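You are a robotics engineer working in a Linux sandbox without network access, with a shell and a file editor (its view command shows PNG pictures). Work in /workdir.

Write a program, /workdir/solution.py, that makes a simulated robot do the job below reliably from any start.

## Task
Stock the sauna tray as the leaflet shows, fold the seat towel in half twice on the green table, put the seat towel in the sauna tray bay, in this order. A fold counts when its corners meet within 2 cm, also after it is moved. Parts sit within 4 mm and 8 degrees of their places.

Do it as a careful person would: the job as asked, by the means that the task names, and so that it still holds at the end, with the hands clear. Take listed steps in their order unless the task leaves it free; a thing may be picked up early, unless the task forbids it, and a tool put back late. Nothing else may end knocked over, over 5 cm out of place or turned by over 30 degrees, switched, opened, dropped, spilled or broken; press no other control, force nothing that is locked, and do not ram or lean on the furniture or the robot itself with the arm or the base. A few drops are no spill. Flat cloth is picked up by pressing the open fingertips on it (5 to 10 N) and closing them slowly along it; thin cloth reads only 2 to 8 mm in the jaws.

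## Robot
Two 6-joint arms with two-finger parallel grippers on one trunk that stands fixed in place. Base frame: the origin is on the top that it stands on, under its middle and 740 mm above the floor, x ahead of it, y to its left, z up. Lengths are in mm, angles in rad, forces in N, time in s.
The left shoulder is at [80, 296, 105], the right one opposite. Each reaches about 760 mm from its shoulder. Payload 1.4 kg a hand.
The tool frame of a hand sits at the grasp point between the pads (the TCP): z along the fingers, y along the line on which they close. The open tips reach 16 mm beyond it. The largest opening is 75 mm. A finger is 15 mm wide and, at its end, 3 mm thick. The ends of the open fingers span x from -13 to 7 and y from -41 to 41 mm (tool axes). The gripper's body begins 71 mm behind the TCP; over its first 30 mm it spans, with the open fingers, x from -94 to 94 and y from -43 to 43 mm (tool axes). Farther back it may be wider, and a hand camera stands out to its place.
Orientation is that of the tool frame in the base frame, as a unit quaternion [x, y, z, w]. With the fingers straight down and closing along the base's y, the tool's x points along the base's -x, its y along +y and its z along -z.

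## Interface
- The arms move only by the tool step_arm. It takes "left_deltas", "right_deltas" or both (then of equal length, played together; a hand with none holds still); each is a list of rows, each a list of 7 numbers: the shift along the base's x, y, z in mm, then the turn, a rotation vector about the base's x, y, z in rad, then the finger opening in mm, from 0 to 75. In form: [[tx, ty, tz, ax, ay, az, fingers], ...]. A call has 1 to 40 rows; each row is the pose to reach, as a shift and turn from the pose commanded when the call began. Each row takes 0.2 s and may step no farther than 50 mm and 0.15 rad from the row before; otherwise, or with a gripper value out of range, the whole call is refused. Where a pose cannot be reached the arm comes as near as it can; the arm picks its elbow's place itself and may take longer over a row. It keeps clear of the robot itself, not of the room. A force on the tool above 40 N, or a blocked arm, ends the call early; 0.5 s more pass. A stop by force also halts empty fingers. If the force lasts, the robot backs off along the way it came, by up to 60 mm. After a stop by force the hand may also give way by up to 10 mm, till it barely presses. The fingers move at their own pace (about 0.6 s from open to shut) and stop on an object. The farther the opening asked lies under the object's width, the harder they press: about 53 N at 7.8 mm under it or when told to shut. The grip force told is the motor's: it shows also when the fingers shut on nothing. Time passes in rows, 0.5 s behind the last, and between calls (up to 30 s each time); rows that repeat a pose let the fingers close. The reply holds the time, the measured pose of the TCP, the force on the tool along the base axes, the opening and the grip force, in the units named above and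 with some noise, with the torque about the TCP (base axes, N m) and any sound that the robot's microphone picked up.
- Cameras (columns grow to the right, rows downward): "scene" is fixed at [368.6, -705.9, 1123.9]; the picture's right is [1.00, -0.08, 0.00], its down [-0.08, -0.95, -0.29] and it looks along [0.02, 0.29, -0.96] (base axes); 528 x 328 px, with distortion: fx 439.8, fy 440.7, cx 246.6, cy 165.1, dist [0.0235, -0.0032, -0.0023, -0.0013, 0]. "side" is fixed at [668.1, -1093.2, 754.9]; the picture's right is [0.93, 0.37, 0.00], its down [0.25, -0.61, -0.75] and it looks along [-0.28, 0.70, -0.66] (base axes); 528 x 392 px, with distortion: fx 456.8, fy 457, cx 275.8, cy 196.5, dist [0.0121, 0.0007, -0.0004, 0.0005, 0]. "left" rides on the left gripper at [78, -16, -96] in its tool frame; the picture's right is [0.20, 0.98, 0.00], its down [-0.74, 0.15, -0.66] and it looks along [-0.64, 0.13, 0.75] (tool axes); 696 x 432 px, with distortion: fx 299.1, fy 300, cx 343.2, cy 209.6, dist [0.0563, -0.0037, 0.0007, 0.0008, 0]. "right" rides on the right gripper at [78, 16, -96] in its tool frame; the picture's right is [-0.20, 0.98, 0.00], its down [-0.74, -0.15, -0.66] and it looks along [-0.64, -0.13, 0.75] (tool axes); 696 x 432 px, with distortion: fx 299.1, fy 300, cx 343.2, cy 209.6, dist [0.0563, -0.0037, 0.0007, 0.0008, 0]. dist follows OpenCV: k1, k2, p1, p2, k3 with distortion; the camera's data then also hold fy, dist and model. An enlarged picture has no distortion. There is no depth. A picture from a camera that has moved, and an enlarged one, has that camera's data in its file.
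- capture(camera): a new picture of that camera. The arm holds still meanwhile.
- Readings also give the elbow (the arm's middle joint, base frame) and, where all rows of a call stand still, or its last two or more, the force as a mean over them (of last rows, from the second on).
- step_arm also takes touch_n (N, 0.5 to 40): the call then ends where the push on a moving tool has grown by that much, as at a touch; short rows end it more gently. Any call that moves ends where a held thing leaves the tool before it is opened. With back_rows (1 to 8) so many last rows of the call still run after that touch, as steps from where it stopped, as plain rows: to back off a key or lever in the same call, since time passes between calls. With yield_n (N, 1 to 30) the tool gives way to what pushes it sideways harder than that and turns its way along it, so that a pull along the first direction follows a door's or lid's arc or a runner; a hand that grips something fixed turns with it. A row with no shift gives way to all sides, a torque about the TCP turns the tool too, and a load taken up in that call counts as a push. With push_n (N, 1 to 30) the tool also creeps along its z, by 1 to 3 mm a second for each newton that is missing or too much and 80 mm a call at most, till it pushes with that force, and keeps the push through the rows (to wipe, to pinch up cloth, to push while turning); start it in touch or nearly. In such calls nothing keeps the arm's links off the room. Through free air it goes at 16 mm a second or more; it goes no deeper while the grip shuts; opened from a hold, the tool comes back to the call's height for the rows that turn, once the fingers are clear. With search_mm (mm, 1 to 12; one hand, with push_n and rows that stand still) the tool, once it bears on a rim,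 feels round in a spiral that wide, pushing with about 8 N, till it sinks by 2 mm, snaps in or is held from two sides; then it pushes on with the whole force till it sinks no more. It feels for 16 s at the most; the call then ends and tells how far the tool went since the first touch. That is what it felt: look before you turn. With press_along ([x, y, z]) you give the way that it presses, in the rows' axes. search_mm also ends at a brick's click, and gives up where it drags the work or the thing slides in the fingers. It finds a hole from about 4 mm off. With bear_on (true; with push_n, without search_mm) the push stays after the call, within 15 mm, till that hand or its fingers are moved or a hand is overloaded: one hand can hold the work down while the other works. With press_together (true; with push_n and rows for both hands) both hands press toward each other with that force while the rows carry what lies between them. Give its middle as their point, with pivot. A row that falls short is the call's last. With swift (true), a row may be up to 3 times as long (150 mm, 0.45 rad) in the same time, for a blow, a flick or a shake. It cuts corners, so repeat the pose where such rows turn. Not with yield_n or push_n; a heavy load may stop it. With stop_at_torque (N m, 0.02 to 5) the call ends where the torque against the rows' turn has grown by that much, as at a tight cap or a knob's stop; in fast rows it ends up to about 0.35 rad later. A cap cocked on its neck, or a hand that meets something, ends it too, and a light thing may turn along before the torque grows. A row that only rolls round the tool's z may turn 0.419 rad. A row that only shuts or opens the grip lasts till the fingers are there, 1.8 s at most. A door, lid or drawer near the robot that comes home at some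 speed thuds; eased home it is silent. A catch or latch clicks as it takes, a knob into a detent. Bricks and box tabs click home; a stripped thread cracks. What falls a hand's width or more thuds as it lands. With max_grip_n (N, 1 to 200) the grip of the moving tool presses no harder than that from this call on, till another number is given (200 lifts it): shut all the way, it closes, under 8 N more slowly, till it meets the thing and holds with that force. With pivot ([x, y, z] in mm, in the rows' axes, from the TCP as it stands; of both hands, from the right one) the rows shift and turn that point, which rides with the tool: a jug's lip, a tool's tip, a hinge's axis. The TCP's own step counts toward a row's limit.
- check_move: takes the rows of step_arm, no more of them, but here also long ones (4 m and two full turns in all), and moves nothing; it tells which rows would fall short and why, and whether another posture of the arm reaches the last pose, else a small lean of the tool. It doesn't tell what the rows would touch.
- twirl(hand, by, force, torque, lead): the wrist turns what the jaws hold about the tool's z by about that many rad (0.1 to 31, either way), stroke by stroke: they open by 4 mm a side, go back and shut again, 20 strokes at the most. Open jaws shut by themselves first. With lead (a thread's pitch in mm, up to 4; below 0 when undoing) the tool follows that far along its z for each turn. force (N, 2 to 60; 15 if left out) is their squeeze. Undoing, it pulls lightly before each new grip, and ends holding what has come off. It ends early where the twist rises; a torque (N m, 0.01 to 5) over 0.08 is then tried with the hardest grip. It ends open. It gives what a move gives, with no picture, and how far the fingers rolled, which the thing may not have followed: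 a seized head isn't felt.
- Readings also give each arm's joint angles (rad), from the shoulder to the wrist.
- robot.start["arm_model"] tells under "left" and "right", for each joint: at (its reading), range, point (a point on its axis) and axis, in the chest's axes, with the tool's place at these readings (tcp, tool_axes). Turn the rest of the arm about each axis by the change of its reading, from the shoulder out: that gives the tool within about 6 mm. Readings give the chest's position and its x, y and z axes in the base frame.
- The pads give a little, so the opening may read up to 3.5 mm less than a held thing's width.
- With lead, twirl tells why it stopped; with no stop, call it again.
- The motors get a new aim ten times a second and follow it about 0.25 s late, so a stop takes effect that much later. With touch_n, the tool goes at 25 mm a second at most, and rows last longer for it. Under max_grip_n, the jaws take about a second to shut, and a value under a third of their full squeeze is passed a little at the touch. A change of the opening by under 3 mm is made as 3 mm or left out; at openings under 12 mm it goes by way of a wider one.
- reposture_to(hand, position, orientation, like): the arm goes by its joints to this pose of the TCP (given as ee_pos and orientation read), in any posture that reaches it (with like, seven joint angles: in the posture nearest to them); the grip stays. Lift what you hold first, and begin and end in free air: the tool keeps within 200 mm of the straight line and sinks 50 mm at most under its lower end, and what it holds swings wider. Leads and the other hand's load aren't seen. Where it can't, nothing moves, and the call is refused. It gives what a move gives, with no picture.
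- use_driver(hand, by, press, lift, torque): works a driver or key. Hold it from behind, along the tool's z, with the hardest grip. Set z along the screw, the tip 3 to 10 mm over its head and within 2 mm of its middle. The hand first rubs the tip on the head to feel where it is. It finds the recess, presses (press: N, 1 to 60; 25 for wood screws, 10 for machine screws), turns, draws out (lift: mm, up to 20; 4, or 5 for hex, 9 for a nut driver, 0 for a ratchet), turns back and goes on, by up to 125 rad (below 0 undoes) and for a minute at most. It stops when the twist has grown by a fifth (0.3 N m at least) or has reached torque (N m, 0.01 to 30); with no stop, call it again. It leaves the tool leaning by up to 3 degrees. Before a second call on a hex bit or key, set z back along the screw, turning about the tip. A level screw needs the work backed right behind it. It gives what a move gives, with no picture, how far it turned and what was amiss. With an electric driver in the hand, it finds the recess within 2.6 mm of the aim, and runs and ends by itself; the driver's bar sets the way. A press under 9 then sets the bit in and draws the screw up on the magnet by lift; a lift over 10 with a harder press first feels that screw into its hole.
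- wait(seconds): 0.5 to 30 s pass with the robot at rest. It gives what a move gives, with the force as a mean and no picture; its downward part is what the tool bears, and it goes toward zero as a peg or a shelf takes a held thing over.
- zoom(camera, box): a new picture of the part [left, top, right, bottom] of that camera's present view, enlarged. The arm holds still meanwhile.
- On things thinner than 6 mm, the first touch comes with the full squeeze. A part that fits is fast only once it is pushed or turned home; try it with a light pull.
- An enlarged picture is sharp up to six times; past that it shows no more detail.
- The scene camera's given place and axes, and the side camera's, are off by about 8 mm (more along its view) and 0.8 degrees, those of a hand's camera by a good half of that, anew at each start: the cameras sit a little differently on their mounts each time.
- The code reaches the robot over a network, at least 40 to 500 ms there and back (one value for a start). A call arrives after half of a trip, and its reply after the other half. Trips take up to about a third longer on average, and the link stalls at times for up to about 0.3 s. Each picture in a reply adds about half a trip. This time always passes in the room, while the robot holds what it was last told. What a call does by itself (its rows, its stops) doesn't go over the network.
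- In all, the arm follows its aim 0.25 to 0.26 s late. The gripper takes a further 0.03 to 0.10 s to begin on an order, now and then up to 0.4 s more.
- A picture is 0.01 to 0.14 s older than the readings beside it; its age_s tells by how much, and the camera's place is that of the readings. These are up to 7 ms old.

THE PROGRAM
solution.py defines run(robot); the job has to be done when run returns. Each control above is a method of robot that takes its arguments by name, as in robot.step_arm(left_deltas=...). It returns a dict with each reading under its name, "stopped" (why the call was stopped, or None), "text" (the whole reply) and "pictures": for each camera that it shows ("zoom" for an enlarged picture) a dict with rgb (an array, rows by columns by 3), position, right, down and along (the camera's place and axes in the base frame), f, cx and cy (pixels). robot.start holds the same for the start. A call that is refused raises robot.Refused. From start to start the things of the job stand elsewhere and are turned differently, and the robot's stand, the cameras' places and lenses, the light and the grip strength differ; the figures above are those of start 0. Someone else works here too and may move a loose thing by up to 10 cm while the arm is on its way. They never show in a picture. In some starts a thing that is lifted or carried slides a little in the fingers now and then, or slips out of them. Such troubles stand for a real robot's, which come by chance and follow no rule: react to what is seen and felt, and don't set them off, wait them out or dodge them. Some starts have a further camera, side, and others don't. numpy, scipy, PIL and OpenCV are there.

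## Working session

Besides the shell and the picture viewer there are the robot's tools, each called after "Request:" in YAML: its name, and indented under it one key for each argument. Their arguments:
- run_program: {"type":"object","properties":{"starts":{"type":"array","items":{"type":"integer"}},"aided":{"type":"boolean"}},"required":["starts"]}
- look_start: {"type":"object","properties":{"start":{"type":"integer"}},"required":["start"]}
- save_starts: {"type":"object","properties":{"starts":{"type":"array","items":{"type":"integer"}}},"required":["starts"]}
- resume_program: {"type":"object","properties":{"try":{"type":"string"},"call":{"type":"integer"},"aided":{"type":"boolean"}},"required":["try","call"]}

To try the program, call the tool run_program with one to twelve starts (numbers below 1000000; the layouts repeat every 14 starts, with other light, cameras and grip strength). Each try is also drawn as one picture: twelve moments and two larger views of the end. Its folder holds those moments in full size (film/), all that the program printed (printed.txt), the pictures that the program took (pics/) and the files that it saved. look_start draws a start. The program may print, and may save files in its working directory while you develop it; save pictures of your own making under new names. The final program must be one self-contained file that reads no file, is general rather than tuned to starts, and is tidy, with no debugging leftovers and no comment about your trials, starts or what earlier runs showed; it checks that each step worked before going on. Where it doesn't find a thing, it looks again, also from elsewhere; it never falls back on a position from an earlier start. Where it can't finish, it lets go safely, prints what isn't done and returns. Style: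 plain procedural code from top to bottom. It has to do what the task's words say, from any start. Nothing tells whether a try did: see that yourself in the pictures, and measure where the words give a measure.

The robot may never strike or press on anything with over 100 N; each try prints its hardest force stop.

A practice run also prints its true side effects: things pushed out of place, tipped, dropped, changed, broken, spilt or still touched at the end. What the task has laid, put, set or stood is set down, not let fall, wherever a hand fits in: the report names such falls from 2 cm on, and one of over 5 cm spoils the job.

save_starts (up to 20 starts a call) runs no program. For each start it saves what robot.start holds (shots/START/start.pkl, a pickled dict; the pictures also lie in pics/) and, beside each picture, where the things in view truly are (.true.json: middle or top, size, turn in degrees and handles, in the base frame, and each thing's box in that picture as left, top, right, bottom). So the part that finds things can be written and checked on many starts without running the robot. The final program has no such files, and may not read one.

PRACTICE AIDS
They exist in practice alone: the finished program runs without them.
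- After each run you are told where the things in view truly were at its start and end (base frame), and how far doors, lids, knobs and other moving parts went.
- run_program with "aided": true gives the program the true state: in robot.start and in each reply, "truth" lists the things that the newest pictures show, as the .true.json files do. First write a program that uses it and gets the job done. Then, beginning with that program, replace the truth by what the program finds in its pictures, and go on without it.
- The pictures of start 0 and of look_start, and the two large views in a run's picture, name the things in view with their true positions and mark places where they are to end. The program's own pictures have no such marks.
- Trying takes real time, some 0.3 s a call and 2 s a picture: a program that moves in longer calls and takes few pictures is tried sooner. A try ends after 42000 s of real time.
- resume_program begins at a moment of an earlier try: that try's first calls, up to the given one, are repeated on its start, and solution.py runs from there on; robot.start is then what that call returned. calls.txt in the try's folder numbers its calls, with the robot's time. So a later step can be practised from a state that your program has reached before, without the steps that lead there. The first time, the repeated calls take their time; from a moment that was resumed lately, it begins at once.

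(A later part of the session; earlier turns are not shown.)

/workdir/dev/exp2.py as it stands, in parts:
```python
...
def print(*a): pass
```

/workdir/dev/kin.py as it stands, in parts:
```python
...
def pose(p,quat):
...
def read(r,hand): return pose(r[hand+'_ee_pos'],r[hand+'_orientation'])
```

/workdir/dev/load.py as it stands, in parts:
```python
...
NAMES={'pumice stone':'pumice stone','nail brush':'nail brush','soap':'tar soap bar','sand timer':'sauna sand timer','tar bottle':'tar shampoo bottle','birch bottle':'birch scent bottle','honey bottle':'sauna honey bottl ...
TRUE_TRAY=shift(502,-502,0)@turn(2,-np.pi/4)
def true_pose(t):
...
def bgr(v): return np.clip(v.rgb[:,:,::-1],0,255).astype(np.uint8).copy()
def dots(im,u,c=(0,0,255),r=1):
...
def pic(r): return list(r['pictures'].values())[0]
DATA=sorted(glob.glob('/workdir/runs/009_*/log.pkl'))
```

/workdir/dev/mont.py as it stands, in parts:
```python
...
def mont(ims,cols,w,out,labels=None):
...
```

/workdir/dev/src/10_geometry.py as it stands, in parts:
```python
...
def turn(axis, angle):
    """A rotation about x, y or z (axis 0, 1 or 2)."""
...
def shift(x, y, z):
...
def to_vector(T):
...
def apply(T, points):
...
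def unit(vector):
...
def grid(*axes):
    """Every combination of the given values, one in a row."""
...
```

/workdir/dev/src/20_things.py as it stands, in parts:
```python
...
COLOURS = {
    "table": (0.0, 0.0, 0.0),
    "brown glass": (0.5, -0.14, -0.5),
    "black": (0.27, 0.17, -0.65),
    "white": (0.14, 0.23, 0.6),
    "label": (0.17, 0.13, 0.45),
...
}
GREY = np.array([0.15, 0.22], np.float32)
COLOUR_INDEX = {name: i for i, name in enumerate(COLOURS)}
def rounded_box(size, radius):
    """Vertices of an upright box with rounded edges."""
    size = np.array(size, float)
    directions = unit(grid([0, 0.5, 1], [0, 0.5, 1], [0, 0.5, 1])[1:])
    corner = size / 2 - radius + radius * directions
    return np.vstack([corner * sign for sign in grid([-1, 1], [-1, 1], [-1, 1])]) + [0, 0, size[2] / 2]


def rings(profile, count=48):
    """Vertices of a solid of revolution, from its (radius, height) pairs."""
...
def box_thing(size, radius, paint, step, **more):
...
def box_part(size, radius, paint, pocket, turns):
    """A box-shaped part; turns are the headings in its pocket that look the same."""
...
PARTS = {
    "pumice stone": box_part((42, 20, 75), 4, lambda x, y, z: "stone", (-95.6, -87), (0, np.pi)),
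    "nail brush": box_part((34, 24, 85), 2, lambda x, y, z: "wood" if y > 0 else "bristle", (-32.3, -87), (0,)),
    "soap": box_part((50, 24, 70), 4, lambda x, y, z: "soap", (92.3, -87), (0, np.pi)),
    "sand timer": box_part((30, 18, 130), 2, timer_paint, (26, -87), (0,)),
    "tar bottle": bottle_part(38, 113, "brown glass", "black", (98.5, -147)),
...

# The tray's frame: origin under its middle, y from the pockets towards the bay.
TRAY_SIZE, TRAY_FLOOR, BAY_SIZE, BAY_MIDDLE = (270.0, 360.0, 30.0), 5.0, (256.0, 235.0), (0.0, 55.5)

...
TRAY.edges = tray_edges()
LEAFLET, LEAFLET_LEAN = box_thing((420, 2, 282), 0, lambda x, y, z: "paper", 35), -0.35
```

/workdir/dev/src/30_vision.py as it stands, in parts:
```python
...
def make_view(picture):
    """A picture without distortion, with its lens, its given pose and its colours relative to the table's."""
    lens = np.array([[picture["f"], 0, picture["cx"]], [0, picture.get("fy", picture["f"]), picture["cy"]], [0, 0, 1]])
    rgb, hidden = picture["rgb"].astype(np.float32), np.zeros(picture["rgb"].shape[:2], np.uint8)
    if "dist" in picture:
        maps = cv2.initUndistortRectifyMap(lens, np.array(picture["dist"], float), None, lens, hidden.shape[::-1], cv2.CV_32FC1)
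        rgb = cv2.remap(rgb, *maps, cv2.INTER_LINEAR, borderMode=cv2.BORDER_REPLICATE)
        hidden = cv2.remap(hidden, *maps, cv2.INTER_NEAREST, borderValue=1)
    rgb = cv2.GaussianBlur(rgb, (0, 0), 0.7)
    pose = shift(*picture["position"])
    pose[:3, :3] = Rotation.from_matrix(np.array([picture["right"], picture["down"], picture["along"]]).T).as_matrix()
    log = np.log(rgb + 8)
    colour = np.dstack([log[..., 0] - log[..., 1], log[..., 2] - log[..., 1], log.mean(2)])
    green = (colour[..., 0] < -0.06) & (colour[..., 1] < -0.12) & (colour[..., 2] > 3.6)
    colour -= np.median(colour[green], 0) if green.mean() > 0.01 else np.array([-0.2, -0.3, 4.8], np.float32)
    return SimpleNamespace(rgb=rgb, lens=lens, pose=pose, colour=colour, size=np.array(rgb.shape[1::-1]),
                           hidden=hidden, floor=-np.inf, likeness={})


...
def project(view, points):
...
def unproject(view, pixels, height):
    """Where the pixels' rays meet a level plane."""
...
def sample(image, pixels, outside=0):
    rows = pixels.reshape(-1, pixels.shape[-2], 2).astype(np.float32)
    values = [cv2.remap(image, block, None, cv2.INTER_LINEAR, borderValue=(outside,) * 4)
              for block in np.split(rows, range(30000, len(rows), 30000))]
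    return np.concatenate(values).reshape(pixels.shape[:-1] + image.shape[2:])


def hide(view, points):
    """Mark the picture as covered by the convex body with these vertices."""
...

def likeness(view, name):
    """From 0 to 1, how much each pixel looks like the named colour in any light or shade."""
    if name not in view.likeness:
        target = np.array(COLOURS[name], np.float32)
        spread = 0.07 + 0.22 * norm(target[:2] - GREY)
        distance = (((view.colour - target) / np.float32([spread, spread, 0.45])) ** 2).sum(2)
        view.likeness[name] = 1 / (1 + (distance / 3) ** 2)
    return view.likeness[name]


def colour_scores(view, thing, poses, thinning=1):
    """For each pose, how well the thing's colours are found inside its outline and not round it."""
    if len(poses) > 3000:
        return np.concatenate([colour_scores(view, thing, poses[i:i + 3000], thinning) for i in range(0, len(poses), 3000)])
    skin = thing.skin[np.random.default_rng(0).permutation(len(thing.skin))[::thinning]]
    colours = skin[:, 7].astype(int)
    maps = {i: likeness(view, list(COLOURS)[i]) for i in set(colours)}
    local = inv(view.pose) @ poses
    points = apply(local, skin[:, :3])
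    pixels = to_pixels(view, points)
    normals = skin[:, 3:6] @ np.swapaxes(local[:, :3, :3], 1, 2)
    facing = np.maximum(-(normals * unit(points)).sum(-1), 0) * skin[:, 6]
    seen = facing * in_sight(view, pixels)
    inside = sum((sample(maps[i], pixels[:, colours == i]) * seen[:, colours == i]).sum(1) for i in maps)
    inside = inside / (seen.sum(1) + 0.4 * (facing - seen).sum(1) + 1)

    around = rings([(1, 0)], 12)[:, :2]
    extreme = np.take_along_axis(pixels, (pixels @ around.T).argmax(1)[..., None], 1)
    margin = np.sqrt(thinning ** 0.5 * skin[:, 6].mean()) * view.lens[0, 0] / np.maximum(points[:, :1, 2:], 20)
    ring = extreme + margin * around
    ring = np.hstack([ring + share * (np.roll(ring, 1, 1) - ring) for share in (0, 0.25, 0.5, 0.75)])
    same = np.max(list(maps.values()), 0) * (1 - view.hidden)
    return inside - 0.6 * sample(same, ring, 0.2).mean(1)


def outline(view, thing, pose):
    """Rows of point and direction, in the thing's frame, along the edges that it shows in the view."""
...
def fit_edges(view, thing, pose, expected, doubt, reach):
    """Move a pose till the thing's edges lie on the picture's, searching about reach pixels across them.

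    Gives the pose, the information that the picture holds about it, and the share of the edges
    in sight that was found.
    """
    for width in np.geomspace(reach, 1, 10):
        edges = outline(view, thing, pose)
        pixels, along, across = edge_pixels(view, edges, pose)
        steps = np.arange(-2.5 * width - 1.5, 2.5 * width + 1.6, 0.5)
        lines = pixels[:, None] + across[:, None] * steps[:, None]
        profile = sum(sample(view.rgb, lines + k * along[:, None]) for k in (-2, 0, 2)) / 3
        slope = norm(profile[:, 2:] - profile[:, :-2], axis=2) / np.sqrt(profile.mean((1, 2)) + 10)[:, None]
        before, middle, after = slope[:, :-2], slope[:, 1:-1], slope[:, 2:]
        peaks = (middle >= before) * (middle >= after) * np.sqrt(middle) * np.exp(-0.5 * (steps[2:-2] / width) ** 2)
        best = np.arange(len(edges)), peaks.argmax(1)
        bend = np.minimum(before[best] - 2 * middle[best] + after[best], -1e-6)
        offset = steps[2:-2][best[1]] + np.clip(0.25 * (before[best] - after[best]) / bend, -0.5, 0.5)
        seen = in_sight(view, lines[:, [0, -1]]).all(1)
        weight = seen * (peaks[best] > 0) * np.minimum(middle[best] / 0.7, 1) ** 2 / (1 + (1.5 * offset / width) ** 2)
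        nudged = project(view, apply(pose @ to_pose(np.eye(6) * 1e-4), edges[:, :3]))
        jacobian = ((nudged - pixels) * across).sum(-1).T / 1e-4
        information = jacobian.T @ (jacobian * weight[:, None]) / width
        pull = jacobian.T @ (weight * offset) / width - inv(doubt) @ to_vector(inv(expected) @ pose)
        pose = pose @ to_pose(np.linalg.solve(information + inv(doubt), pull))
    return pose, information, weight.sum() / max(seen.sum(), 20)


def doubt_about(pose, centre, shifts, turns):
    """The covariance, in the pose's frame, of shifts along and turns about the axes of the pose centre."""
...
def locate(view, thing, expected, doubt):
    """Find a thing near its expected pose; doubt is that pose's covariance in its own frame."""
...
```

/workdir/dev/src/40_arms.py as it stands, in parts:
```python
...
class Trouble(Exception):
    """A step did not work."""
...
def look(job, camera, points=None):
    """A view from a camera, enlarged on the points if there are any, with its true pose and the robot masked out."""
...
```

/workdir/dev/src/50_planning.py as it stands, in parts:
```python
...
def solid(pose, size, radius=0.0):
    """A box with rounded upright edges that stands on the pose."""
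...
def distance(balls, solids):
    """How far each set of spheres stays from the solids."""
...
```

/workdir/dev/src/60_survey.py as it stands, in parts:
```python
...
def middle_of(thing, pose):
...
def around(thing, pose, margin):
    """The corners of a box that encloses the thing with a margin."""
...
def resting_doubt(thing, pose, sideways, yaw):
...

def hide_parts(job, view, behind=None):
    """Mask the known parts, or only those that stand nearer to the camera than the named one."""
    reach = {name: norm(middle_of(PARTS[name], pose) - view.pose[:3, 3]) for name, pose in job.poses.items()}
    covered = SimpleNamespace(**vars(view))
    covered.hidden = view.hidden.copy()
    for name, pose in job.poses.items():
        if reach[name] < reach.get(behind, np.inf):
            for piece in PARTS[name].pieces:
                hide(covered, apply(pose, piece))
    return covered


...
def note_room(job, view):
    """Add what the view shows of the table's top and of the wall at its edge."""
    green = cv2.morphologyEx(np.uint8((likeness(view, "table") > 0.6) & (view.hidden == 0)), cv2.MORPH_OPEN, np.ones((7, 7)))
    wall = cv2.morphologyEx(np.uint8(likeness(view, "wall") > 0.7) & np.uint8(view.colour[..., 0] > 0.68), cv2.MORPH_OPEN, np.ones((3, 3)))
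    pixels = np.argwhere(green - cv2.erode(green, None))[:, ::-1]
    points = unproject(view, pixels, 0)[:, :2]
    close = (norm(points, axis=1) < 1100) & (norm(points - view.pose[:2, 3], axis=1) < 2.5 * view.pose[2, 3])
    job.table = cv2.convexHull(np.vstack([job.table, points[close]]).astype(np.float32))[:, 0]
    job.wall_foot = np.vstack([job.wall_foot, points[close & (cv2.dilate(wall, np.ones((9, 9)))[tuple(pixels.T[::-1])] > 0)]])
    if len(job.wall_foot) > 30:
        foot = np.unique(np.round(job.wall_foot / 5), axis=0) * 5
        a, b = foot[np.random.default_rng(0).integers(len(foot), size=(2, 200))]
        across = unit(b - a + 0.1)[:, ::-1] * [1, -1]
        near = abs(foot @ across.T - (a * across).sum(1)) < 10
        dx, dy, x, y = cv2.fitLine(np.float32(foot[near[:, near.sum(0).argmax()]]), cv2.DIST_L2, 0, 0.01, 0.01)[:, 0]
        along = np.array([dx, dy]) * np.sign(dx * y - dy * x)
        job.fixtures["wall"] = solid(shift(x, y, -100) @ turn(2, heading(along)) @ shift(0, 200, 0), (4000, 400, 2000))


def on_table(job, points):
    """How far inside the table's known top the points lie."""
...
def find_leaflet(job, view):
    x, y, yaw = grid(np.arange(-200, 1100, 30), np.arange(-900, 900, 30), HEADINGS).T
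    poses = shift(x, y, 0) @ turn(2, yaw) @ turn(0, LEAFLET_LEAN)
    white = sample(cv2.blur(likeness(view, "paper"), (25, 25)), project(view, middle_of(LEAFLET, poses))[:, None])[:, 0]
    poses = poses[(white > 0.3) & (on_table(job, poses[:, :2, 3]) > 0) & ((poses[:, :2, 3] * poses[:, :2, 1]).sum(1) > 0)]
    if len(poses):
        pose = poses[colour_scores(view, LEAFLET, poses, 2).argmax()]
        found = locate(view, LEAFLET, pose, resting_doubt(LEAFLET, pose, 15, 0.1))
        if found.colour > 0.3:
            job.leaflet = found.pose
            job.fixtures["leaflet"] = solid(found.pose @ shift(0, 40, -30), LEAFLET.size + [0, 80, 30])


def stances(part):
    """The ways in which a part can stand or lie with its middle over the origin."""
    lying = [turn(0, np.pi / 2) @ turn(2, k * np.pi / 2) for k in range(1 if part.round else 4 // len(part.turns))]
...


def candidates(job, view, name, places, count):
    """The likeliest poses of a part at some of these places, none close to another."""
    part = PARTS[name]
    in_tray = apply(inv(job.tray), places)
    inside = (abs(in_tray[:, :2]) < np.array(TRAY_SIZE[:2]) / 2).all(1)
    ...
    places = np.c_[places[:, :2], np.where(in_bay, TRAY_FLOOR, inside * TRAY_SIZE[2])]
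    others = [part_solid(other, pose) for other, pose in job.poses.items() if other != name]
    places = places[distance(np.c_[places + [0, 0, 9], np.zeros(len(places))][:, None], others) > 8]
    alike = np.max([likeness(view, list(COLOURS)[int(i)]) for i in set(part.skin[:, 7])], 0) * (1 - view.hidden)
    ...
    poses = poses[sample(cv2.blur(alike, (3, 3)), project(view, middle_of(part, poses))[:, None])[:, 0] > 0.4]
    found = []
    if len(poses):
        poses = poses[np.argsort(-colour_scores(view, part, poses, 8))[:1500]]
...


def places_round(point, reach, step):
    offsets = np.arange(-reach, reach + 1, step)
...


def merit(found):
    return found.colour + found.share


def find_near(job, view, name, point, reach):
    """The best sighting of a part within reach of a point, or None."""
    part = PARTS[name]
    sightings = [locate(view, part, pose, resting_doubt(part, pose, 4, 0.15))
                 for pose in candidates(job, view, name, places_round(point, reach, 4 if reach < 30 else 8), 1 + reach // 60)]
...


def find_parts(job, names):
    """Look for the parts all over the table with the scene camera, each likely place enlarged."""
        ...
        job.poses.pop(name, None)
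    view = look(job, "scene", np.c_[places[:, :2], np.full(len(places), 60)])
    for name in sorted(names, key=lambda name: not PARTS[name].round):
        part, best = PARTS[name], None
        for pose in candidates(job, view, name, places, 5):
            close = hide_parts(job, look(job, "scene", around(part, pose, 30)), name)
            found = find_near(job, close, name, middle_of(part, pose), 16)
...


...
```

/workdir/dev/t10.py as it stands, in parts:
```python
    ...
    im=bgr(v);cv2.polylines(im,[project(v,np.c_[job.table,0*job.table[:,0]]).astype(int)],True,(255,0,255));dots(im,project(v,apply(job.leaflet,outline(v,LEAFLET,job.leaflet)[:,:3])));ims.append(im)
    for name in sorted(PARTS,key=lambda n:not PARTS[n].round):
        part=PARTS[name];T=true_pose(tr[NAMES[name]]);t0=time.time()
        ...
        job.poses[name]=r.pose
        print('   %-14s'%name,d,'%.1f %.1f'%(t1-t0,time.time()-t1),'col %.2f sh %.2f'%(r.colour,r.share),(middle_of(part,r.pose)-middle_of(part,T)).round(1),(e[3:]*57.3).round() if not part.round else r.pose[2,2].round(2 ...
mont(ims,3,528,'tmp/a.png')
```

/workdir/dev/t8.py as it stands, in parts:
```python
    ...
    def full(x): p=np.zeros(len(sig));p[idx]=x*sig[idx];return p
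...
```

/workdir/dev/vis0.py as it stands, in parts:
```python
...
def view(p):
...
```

View /workdir/tmp/a.png

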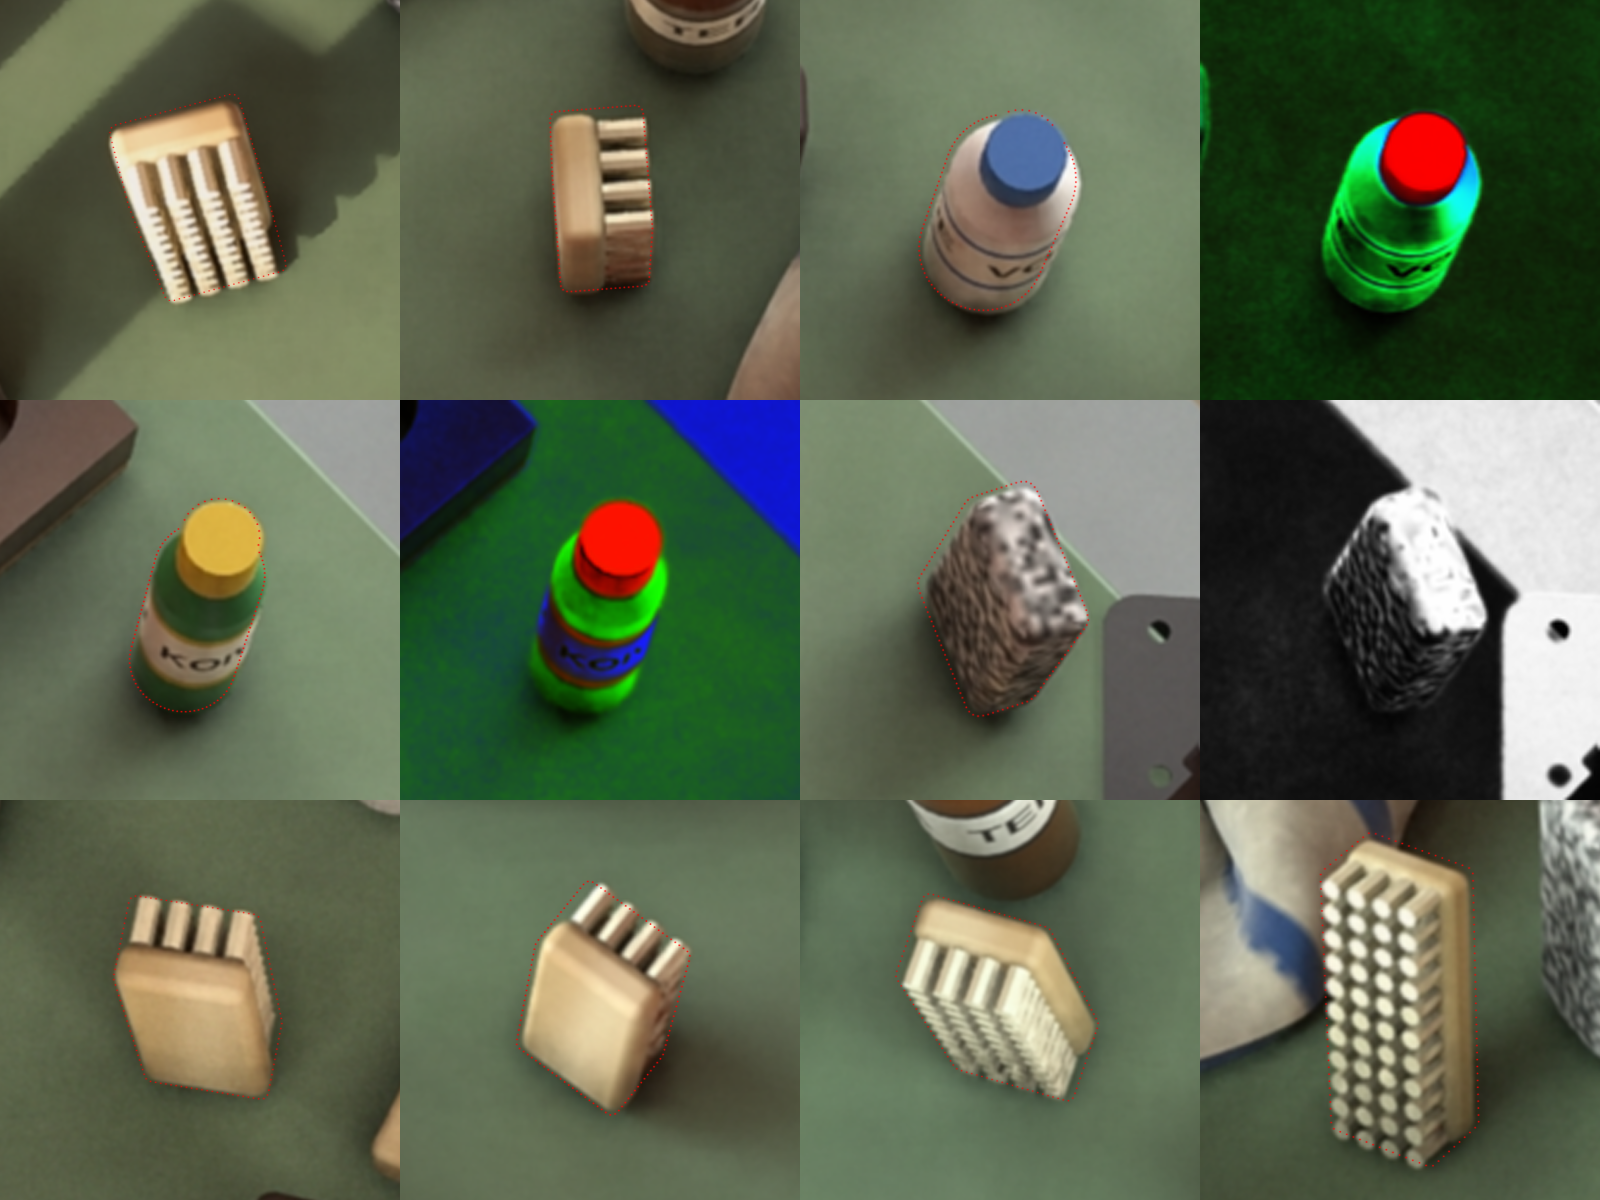

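```bash
cd /workdir && python3 - <<'E'
s=open('dev/src/20_things.py').read()
s=s.replace('''GREY = np''','''ROUGH = {"stone": True, "bristle": True, "wood": False}
GREY = np''')
s=s.replace('''
# The tray's frame''','''PARTS["nail brush"].pieces = [rounded_box((34, 12, 85), 3) + [0, 6, 0], rounded_box((29.5, 12, 81), 1) + [0, -6, 2]]

# The tray's frame''')
s=s.replace('box_thing((420, 2, 282), 0, lambda x, y, z: "paper", 35), -0.35','box_thing((420, 2, 297), 0, lambda x, y, z: "paper", 35), -0.47')
s=s.replace('box_part((42, 20, 75), 4,','box_part((42, 20, 75), 5,')
open('dev/src/20_things.py','w').write(s)
s=open('dev/src/30_vision.py').read()
a=s.index('def likeness');b=s.index('def colour_scores')
s=s[:a]+'''def roughness(view):
    """From 0 to 1, how speckled or ribbed the picture is within a few millimetres of each pixel."""
    light = np.uint8(np.clip(128 + 60 * view.colour[..., 2], 0, 255))
    size = 2 * int(min(4.5 * view.scale, 12)) + 1
    ripple = cv2.medianBlur(cv2.absdiff(light, cv2.medianBlur(light, size)), size)
    return np.clip((ripple.astype(np.float32) - 1) / 3, 0, 1)


def likeness(view, name):
    """From 0 to 1, how much each pixel looks like the named colour in any light or shade."""
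    if name not in view.likeness:
        target = np.array(COLOURS[name], np.float32)
        spread = 0.07 + 0.22 * norm(target[:2] - GREY)
        off = (view.colour - target) / np.float32([spread, spread, 0.5])
        if norm(target[:2] - GREY) < 0.2:
            off[..., 0] *= np.where(off[..., 0] > 0, 0.5, 1)
        view.likeness[name] = 1 / (1 + ((off ** 2).sum(2) / 3) ** 2)
        if name in ROUGH and view.scale > 0.9:
            view.likeness[name] *= 1 - 0.6 * abs(roughness(view) - ROUGH[name])
    return view.likeness[name]


'''+s[b:]
s=s.replace("hidden=hidden, floor=-np.inf, likeness={})","hidden=hidden, floor=-np.inf, likeness={}, scale=lens[0, 0] / (abs(pose[2, 3]) + 100))")
open('dev/src/30_vision.py','w').write(s)
s=open('dev/src/40_arms.py').read()
s=s.replace('''    directions = unit(grid''','''    if points is not None:
        view.scale = view.lens[0, 0] / norm(np.mean(points, 0) - view.pose[:3, 3])
    directions = unit(grid''')
open('dev/src/40_arms.py','w').write(s)
s=open('dev/src/60_survey.py').read()
s=s.replace("points[close & (cv2.dilate(wall, np.ones((9, 9)))[tuple(pixels.T[::-1])] > 0)]])","points[close & walled & (norm(points, axis=1) < 850)]])")
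s=s.replace("    job.table = cv2.convexHull","    walled = cv2.dilate(wall, np.ones((15, 15)))[pixels[:, 1], pixels[:, 0]] > 0\n    job.table = cv2.convexHull")
s=s.replace("(norm(points, axis=1) < 1100)","(norm(points, axis=1) < 1300)")
s=s.replace("if other != name]\n    places","if other != name] + list(job.fixtures.values())\n    places")
s=s.replace('''    view = look(job, "scene", np.c_[places[:, :2], np.full(len(places), 60)])
''','''    view = look(job, "scene", np.c_[places[:, :2], np.full(len(places), 60)])
    hide(view, around(LEAFLET, job.leaflet, 5))
''')
open('dev/src/60_survey.py','w').write(s)
s=open('dev/t10.py').read()
s=s.replace("    for name in sorted(PARTS","    hide(v,around(LEAFLET,job.leaflet,5))\n    for name in sorted(PARTS").replace("        print('   %-14s'","        if name in('nail brush','pumice stone','sand timer') or d[0]>15 or r.colour<.55: print('   %-14s'")
open('dev/t10.py','w').write(s)
E
python3 dev/t10.py
```

```text
009_start0/log.p wall 670.0 -45.3 leaf [ 721.2  -336.45] 164.7 None None 0.6
   honey bottle   [3, 128, 203, 134, 337] 0.4 0.1 col 0.55 sh 0.54 [-0.  -0.  -0.3] 1.0
   pumice stone   [2, 693, 129, 91, 418] 0.7 0.2 col 0.69 sh 0.74 [-0.6 -0.5 -0.9] [  -1.   -0. -179.]
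   nail brush     [6, 265, 168, 157, 284] 3.2 0.2 col 0.48 sh 0.91 [-0.4 -1.4 -0.5] [ 0.  0. -1.]
   sand timer     [2, 80, 348, 345, 230] 1.9 0.3 col 0.74 sh 0.70 [-0.2  0.  -0.9] [-0. -0.  0.]
009_start12/log. wall 672.0 -47.2 leaf [ 740.25 -226.41] -46.3 [726.0, -233.0, 133.0] -46.0 0.5
   birch bottle   [293, 273, 253, 253, 135] 0.2 0.1 col 0.42 sh 0.68 [-0.7  0.8 -0. ] 1.0
   lotion bottle  [174, 126, 130, 163, 579] 0.2 0.1 col 0.40 sh 0.85 [-1.3  0.9 -0.6] 1.0
   pumice stone   [54, 174, 175, 257, 140] 0.6 0.2 col 0.40 sh 0.23 [-13.1 -16.6  -0.4] [ 0.  0. 44.]
   nail brush     [179, 128, 136, 131, 212] 3.7 0.2 col 0.47 sh 0.84 [-0.3  0.9 -0.5] [ 0. -0.  0.]
   sand timer     [65, 257, 1, 178, 224] 1.6 0.2 col 0.76 sh 0.86 [-0.7  1.  -0.3] [ 0. -0. -0.]
009_start15/log. wall 673.0 -45.6 leaf [ 759.26 -276.94] -40.9 None None 0.5
   pumice stone   [3, 704, 122, 685, 414] 0.8 0.2 col 0.84 sh 0.58 [ 0.3 -0.3 -0.7] [  -1.   -0. -179.]
   nail brush     [1, 137, 193, 68, 103] 4.1 0.2 col 0.66 sh 0.83 [ 0.1  0.6 -0.7] [ 0. -0.  0.]
   sand timer     [76, 1, 307, 58, 252] 2.1 0.2 col 0.79 sh 0.83 [ 0.2  0.4 -0.7] [-0. -0.  0.]
009_start22/log. wall 671.0 -44.9 leaf [ 729.87 -260.68] -43.1 [717.0, -275.0, 133.0] -43.0 0.4
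   birch bottle   [2, 356, 245, 180, 321] 0.2 0.1 col 0.48 sh 0.79 [-0.5  0.6  0. ] 1.0
   pumice stone   [5, 87, 193, 130, 278] 0.7 0.2 col 0.80 sh 0.66 [-0.4 -0.  -0.8] [ 1.  0. -0.]
   nail brush     [6, 174, 265, 253, 117] 3.9 0.2 col 0.62 sh 0.82 [ 0.3  1.2 -0.5] [ 0. -0.  0.]
   sand timer     [72, 320, 306, 225, 5] 1.6 0.2 col 0.77 sh 0.71 [ 0.4  0.8 -0.2] [0. 0. 0.]
009_start37/log. wall 675.0 -45.3 leaf [ 685.87 -303.51] 148.6 [726.0, -247.0, 133.0] -36.0 0.5
   pumice stone   [3, 543, 218, 141, 356] 0.8 0.2 col 0.89 sh 0.56 [-0.3 -0.7 -0.9] [-1. -1. -2.]
   nail brush     [1, 412, 85, 89, 115] 3.9 0.3 col 0.70 sh 0.71 [-0.4  0.2 -0.7] [ 0.  0. -1.]
   sand timer     [82, 321, 5, 303, 212] 2.5 0.3 col 0.82 sh 0.78 [-0.2  0.9 -0.7] [-0. -0.  0.]
009_start4/log.p wall 659.0 -44.5 leaf [ 790.19 -279.72] -49.2 [789.0, -281.0, 133.0] -49.0 0.5
   pumice stone   [2, 38, 607, 684, 432] 0.9 0.2 col 0.71 sh 0.51 [ 0.6 -3.8 -0.4] [ -0.  -0. 172.]
   nail brush     [4, 208, 168, 231, 208] 4.3 0.2 col 0.61 sh 0.49 [-1.4  0.4 -0.5] [ 0. -0. 43.]
   sand timer     [153, 101, 272, 7, 228] 2.2 0.2 col 0.55 sh 0.52 [-0.4  0.1 -0.8] [-1. -0. -0.]
```

```bash
cd /workdir && python3 - <<'E'
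s=open('dev/src/30_vision.py').read()
a=s.index("    inside = sum((sample(maps");b=s.index("    around = rings")
s=s[:a]+'''    areas = np.array([(0.4 * facing + 0.6 * seen)[:, colours == i].sum(1) + 1 for i in maps])
    matches = np.array([(sample(maps[i], pixels[:, colours == i]) * seen[:, colours == i]).sum(1) for i in maps])
    inside = (matches / areas ** 0.6).sum(0) / (areas ** 0.4).sum(0)

'''+s[b:]
s=s.replace("    around = rings([(1, 0)], 12)[:, :2]","    outward = rings([(1, 0)], 12)[:, :2]").replace("pixels @ around.T","pixels @ outward.T").replace("margin * around","margin * outward")
s=s.replace('''        profile = sum(sample(view.rgb, lines + k * along[:, None]) for k in (-2, 0, 2)) / 3
        slope = norm(profile[:, 2:] - profile[:, :-2], axis=2) / np.sqrt(profile.mean((1, 2)) + 10)[:, None]
''','''        profile = sum(sample(view.rgb, lines + k * along[:, None]) for k in (-2, 0, 2)) / 3
        change, grey = profile[:, 2:] - profile[:, :-2], unit(profile[:, 1:-1] + 8)
        lighter = (change * grey).sum(2, keepdims=True)
        slope = np.hypot(lighter[..., 0], CH * norm(change - lighter * grey, axis=2)) / np.sqrt(profile.mean((1, 2)) + 10)[:, None]
''')
open('dev/src/30_vision.py','w').write(s)
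s=open('dev/src/60_survey.py').read()
a=s.index("    poses = poses[(white > 0.3)");b=s.index("def stances")
s=s[:a]+'''    facing = (unit(poses[:, :2, 3] - job.tray[:2, 3]) * unit(poses[:, :2, 1])).sum(1)
    poses = poses[(white > 0.3) & (on_table(job, poses[:, :2, 3]) > 0) & (facing > 0.3)]
    found = max((locate(view, LEAFLET, pose, resting_doubt(LEAFLET, pose, 15, 0.1))
                 for pose in distinct(LEAFLET, poses, colour_scores(view, LEAFLET, poses, 2), 60, 4)), key=merit, default=None)
    if not found or found.colour < 0.3:
        raise Trouble("the leaflet is not to be seen")
    job.leaflet = found.pose
    job.fixtures["leaflet"] = solid(found.pose @ shift(0, 40, -30), LEAFLET.size + [0, 80, 30])


'''+s[b:]
s=s.replace('''def merit(found):
    return found.colour + found.share


''','')
s=s.replace('''def hide_parts(''','''def distinct(thing, poses, scores, spacing, count):
    """The best few of the poses that differ from one another by the spacing or more."""
    poses, chosen = poses[np.argsort(-scores)], []
    while len(poses) and len(chosen) < count:
        chosen.append(poses[0])
        poses = poses[norm(around(thing, poses, 0) - around(thing, poses[0], 0), axis=2).max(1) > spacing]
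    return chosen


def merit(found):
    return found.colour + found.share


def hide_parts(''')
a=s.index("def candidates");b=s.index("    part = PARTS[name]\n    in_tray")
s=s[:a]+'''def candidates(job, view, name, places):
    """Likely poses of a part at some of these places, and their scores."""
'''+s[b:]
a=s.index("    found = []\n    if len(poses)");b=s.index("def places_round")
s=s[:a]+'''    poses = poses[np.argsort(-colour_scores(view, part, poses, 8))[:1200]]
    return poses, colour_scores(view, part, poses) + 0.05 * (poses[:, 2, 2] > 0.5)


'''+s[b:]
a=s.index("    sightings = [locate(view, part");b=s.index("def find_parts")
s=s[:a]+'''    poses, scores = candidates(job, view, name, places_round(point, reach, 4 if reach < 30 else 8))
    sightings = [locate(view, part, pose, resting_doubt(part, pose, 3, 0.12)) for pose in distinct(part, poses, scores, 12, 4)]
    return max(sightings, key=merit, default=None)


'''+s[b:]
a=s.index('    view = look(job, "scene", np.c_[places');b=s.index("            close = hide_parts")
s=s[:a]+'''    whole = look(job, "scene")
    pixels = project(whole, places + [0, 0, 20])
    busy = sample(likeness(whole, "table") + whole.hidden, pixels[:, None], 1)[:, 0] < 0.3
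    busy &= distance(np.c_[places + [0, 0, 20], np.zeros(len(places))][:, None], list(job.fixtures.values())) > 0
    tiles = np.floor(pixels / (whole.size / 4.5))
    views = []
    for tile in np.unique(tiles[busy], axis=0):
        if (tiles[busy] == tile).all(1).sum() > 3:
            view = look(job, "scene", unproject(whole, (tile + grid([-0.3, 1.3], [-0.3, 1.3])) * whole.size / 4.5, 20))
            hide(view, around(LEAFLET, job.leaflet, 5))
            views.append((view, places[(tiles == tile).all(1)]))
    for name in sorted(names, key=lambda name: not PARTS[name].round):
        part, best = PARTS[name], None
        poses, scores = map(np.concatenate, zip(*[candidates(job, view, name, spots) for view, spots in views]))
        for pose in distinct(part, poses, scores, 1.2 * part.size[2], 4):
'''+s[b:]
open('dev/src/60_survey.py','w').write(s)
s=open('dev/src/30_vision.py').read()
s=s.replace("    if len(poses) > 3000:\n        return np.concatenate([colour_scores(view, thing, poses[i:i + 3000], thinning) for i in range(0, len(poses), 3000)])","    if not 0 < len(poses) <= 3000:\n        blocks = [colour_scores(view, thing, poses[i:i + 3000], thinning) for i in range(0, len(poses), 3000)]\n        return np.concatenate([np.zeros(0), *blocks])")
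s=s.replace("    rows = pixels.reshape(-1, pixels.shape[-2], 2).astype(np.float32)\n","    if not pixels.size:\n        return np.zeros(pixels.shape[:-1] + image.shape[2:])\n    rows = pixels.reshape(-1, pixels.shape[-2], 2).astype(np.float32)\n")
open('dev/src/30_vision.py','w').write(s)
E
cat > dev/t10.py <<'E'
exec(open('dev/load.py').read())
ims=[];CH=1;R={}
for f in DATA:
    L=pickle.load(open(f,'rb'));tr={t['name']:t for t in L['start']['truth']};t0=time.time();CH=1
    job=SimpleNamespace(poses={},fixtures={},table=np.zeros((0,2)),wall_foot=np.zeros((0,2)))
    v=make_view(pic(L['tray']));P=locate(v,TRAY,TRUE_TRAY,doubt_about(TRUE_TRAY,v.pose,6,.012)+resting_doubt(TRAY,TRUE_TRAY,12,.08)).pose
    cam=TRUE_TRAY@inv(P)@v.pose;job.tray=TRUE_TRAY
    v=make_view(pic(L['scene']));v.pose=cam
    note_room(job,v);find_leaflet(job,v)
    im=bgr(v);dots(im,project(v,apply(job.leaflet,outline(v,LEAFLET,job.leaflet)[:,:3])));ims.append(im)
    for name in PARTS:
      part=PARTS[name];T=true_pose(tr[NAMES[name]])
      for CH in (1,3,6):
        z=make_view(pic(L[NAMES[name]]));z.pose=cam;z.scale=z.lens[0,0]/norm(cam[:3,3]-T[:3,3])
        r=find_near(job,z,name,middle_of(part,T)+[5,-5,0],16);e=to_vector(inv(T)@r.pose)
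        a=0 if part.round else min(norm(to_vector(inv(T@turn(2,t))@r.pose)[3:]) for t in part.turns)
        R.setdefault((name,CH),[]).append((norm((middle_of(part,r.pose)-middle_of(part,T))[:2]),a*57.3,r.colour,r.share))
for k,r in R.items():
    r=np.array(r)
    if not PARTS[k[0]].round or k[1]==3: print(k,r[:,0].round(1),r[:,1].round(),r[:,2].min().round(2),r[:,3].min().round(2))
mont(ims,3,528,'tmp/a.png')
E
python3 dev/t10.py
```

```text
('pumice stone', 1) [0.8 2.7 0.7 0.4 0.8 4. ] [ 1. 14.  1.  1.  2.  7.] 0.42 0.5
('pumice stone', 3) [0.8 3.1 0.2 0.5 0.8 1.4] [ 1. 13.  1.  1.  2.  2.] 0.42 0.54
('pumice stone', 6) [0.7 3.1 0.3 0.4 0.8 1.4] [ 1. 13.  1.  1.  1.  2.] 0.42 0.52
('nail brush', 1) [1.4 0.9 0.6 1.2 0.5 2.8] [1. 0. 0. 1. 0. 3.] 0.46 0.71
('nail brush', 3) [3.8 0.9 0.5 1.2 0.4 2.6] [0. 0. 0. 1. 1. 3.] 0.45 0.48
('nail brush', 6) [2.9 0.9 0.5 1.1 0.4 2.5] [2. 0. 0. 0. 0. 1.] 0.45 0.42
('soap', 1) [0.3 0.5 0.4 0.2 0.3 0.7] [1. 1. 1. 1. 1. 2.] 0.64 0.65
('soap', 3) [0.3 0.6 0.4 0.2 0.3 1. ] [1. 1. 1. 1. 1. 2.] 0.64 0.67
('soap', 6) [0.3 0.6 0.4 0.1 0.3 1.2] [1. 1. 1. 1. 1. 2.] 0.64 0.67
('sand timer', 1) [0.2 1.2 0.5 0.9 0.9 0.5] [0. 0. 0. 1. 1. 1.] 0.7 0.53
('sand timer', 3) [0.2 1.2 0.4 0.9 0.9 0.5] [0. 0. 0. 1. 1. 1.] 0.71 0.54
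('sand timer', 6) [0.3 1.2 0.5 0.9 0.9 0.3] [0. 0. 0. 1. 1. 0.] 0.71 0.6
('tar bottle', 3) [0.3 1.2 1.2 0.7 0.3 1.4] [0. 0. 0. 0. 0. 0.] 0.59 0.62
('birch bottle', 3) [0.2 1.  0.5 0.9 0.6 1. ] [0. 0. 0. 0. 0. 0.] 0.43 0.68
('honey bottle', 3) [0.1 1.9 1.3 0.4 0.9 2.2] [0. 0. 0. 0. 0. 0.] 0.59 0.5
('lotion bottle', 3) [0.4 1.6 0.1 0.8 0.7 1.2] [0. 0. 0. 0. 0. 0.] 0.49 0.76
```

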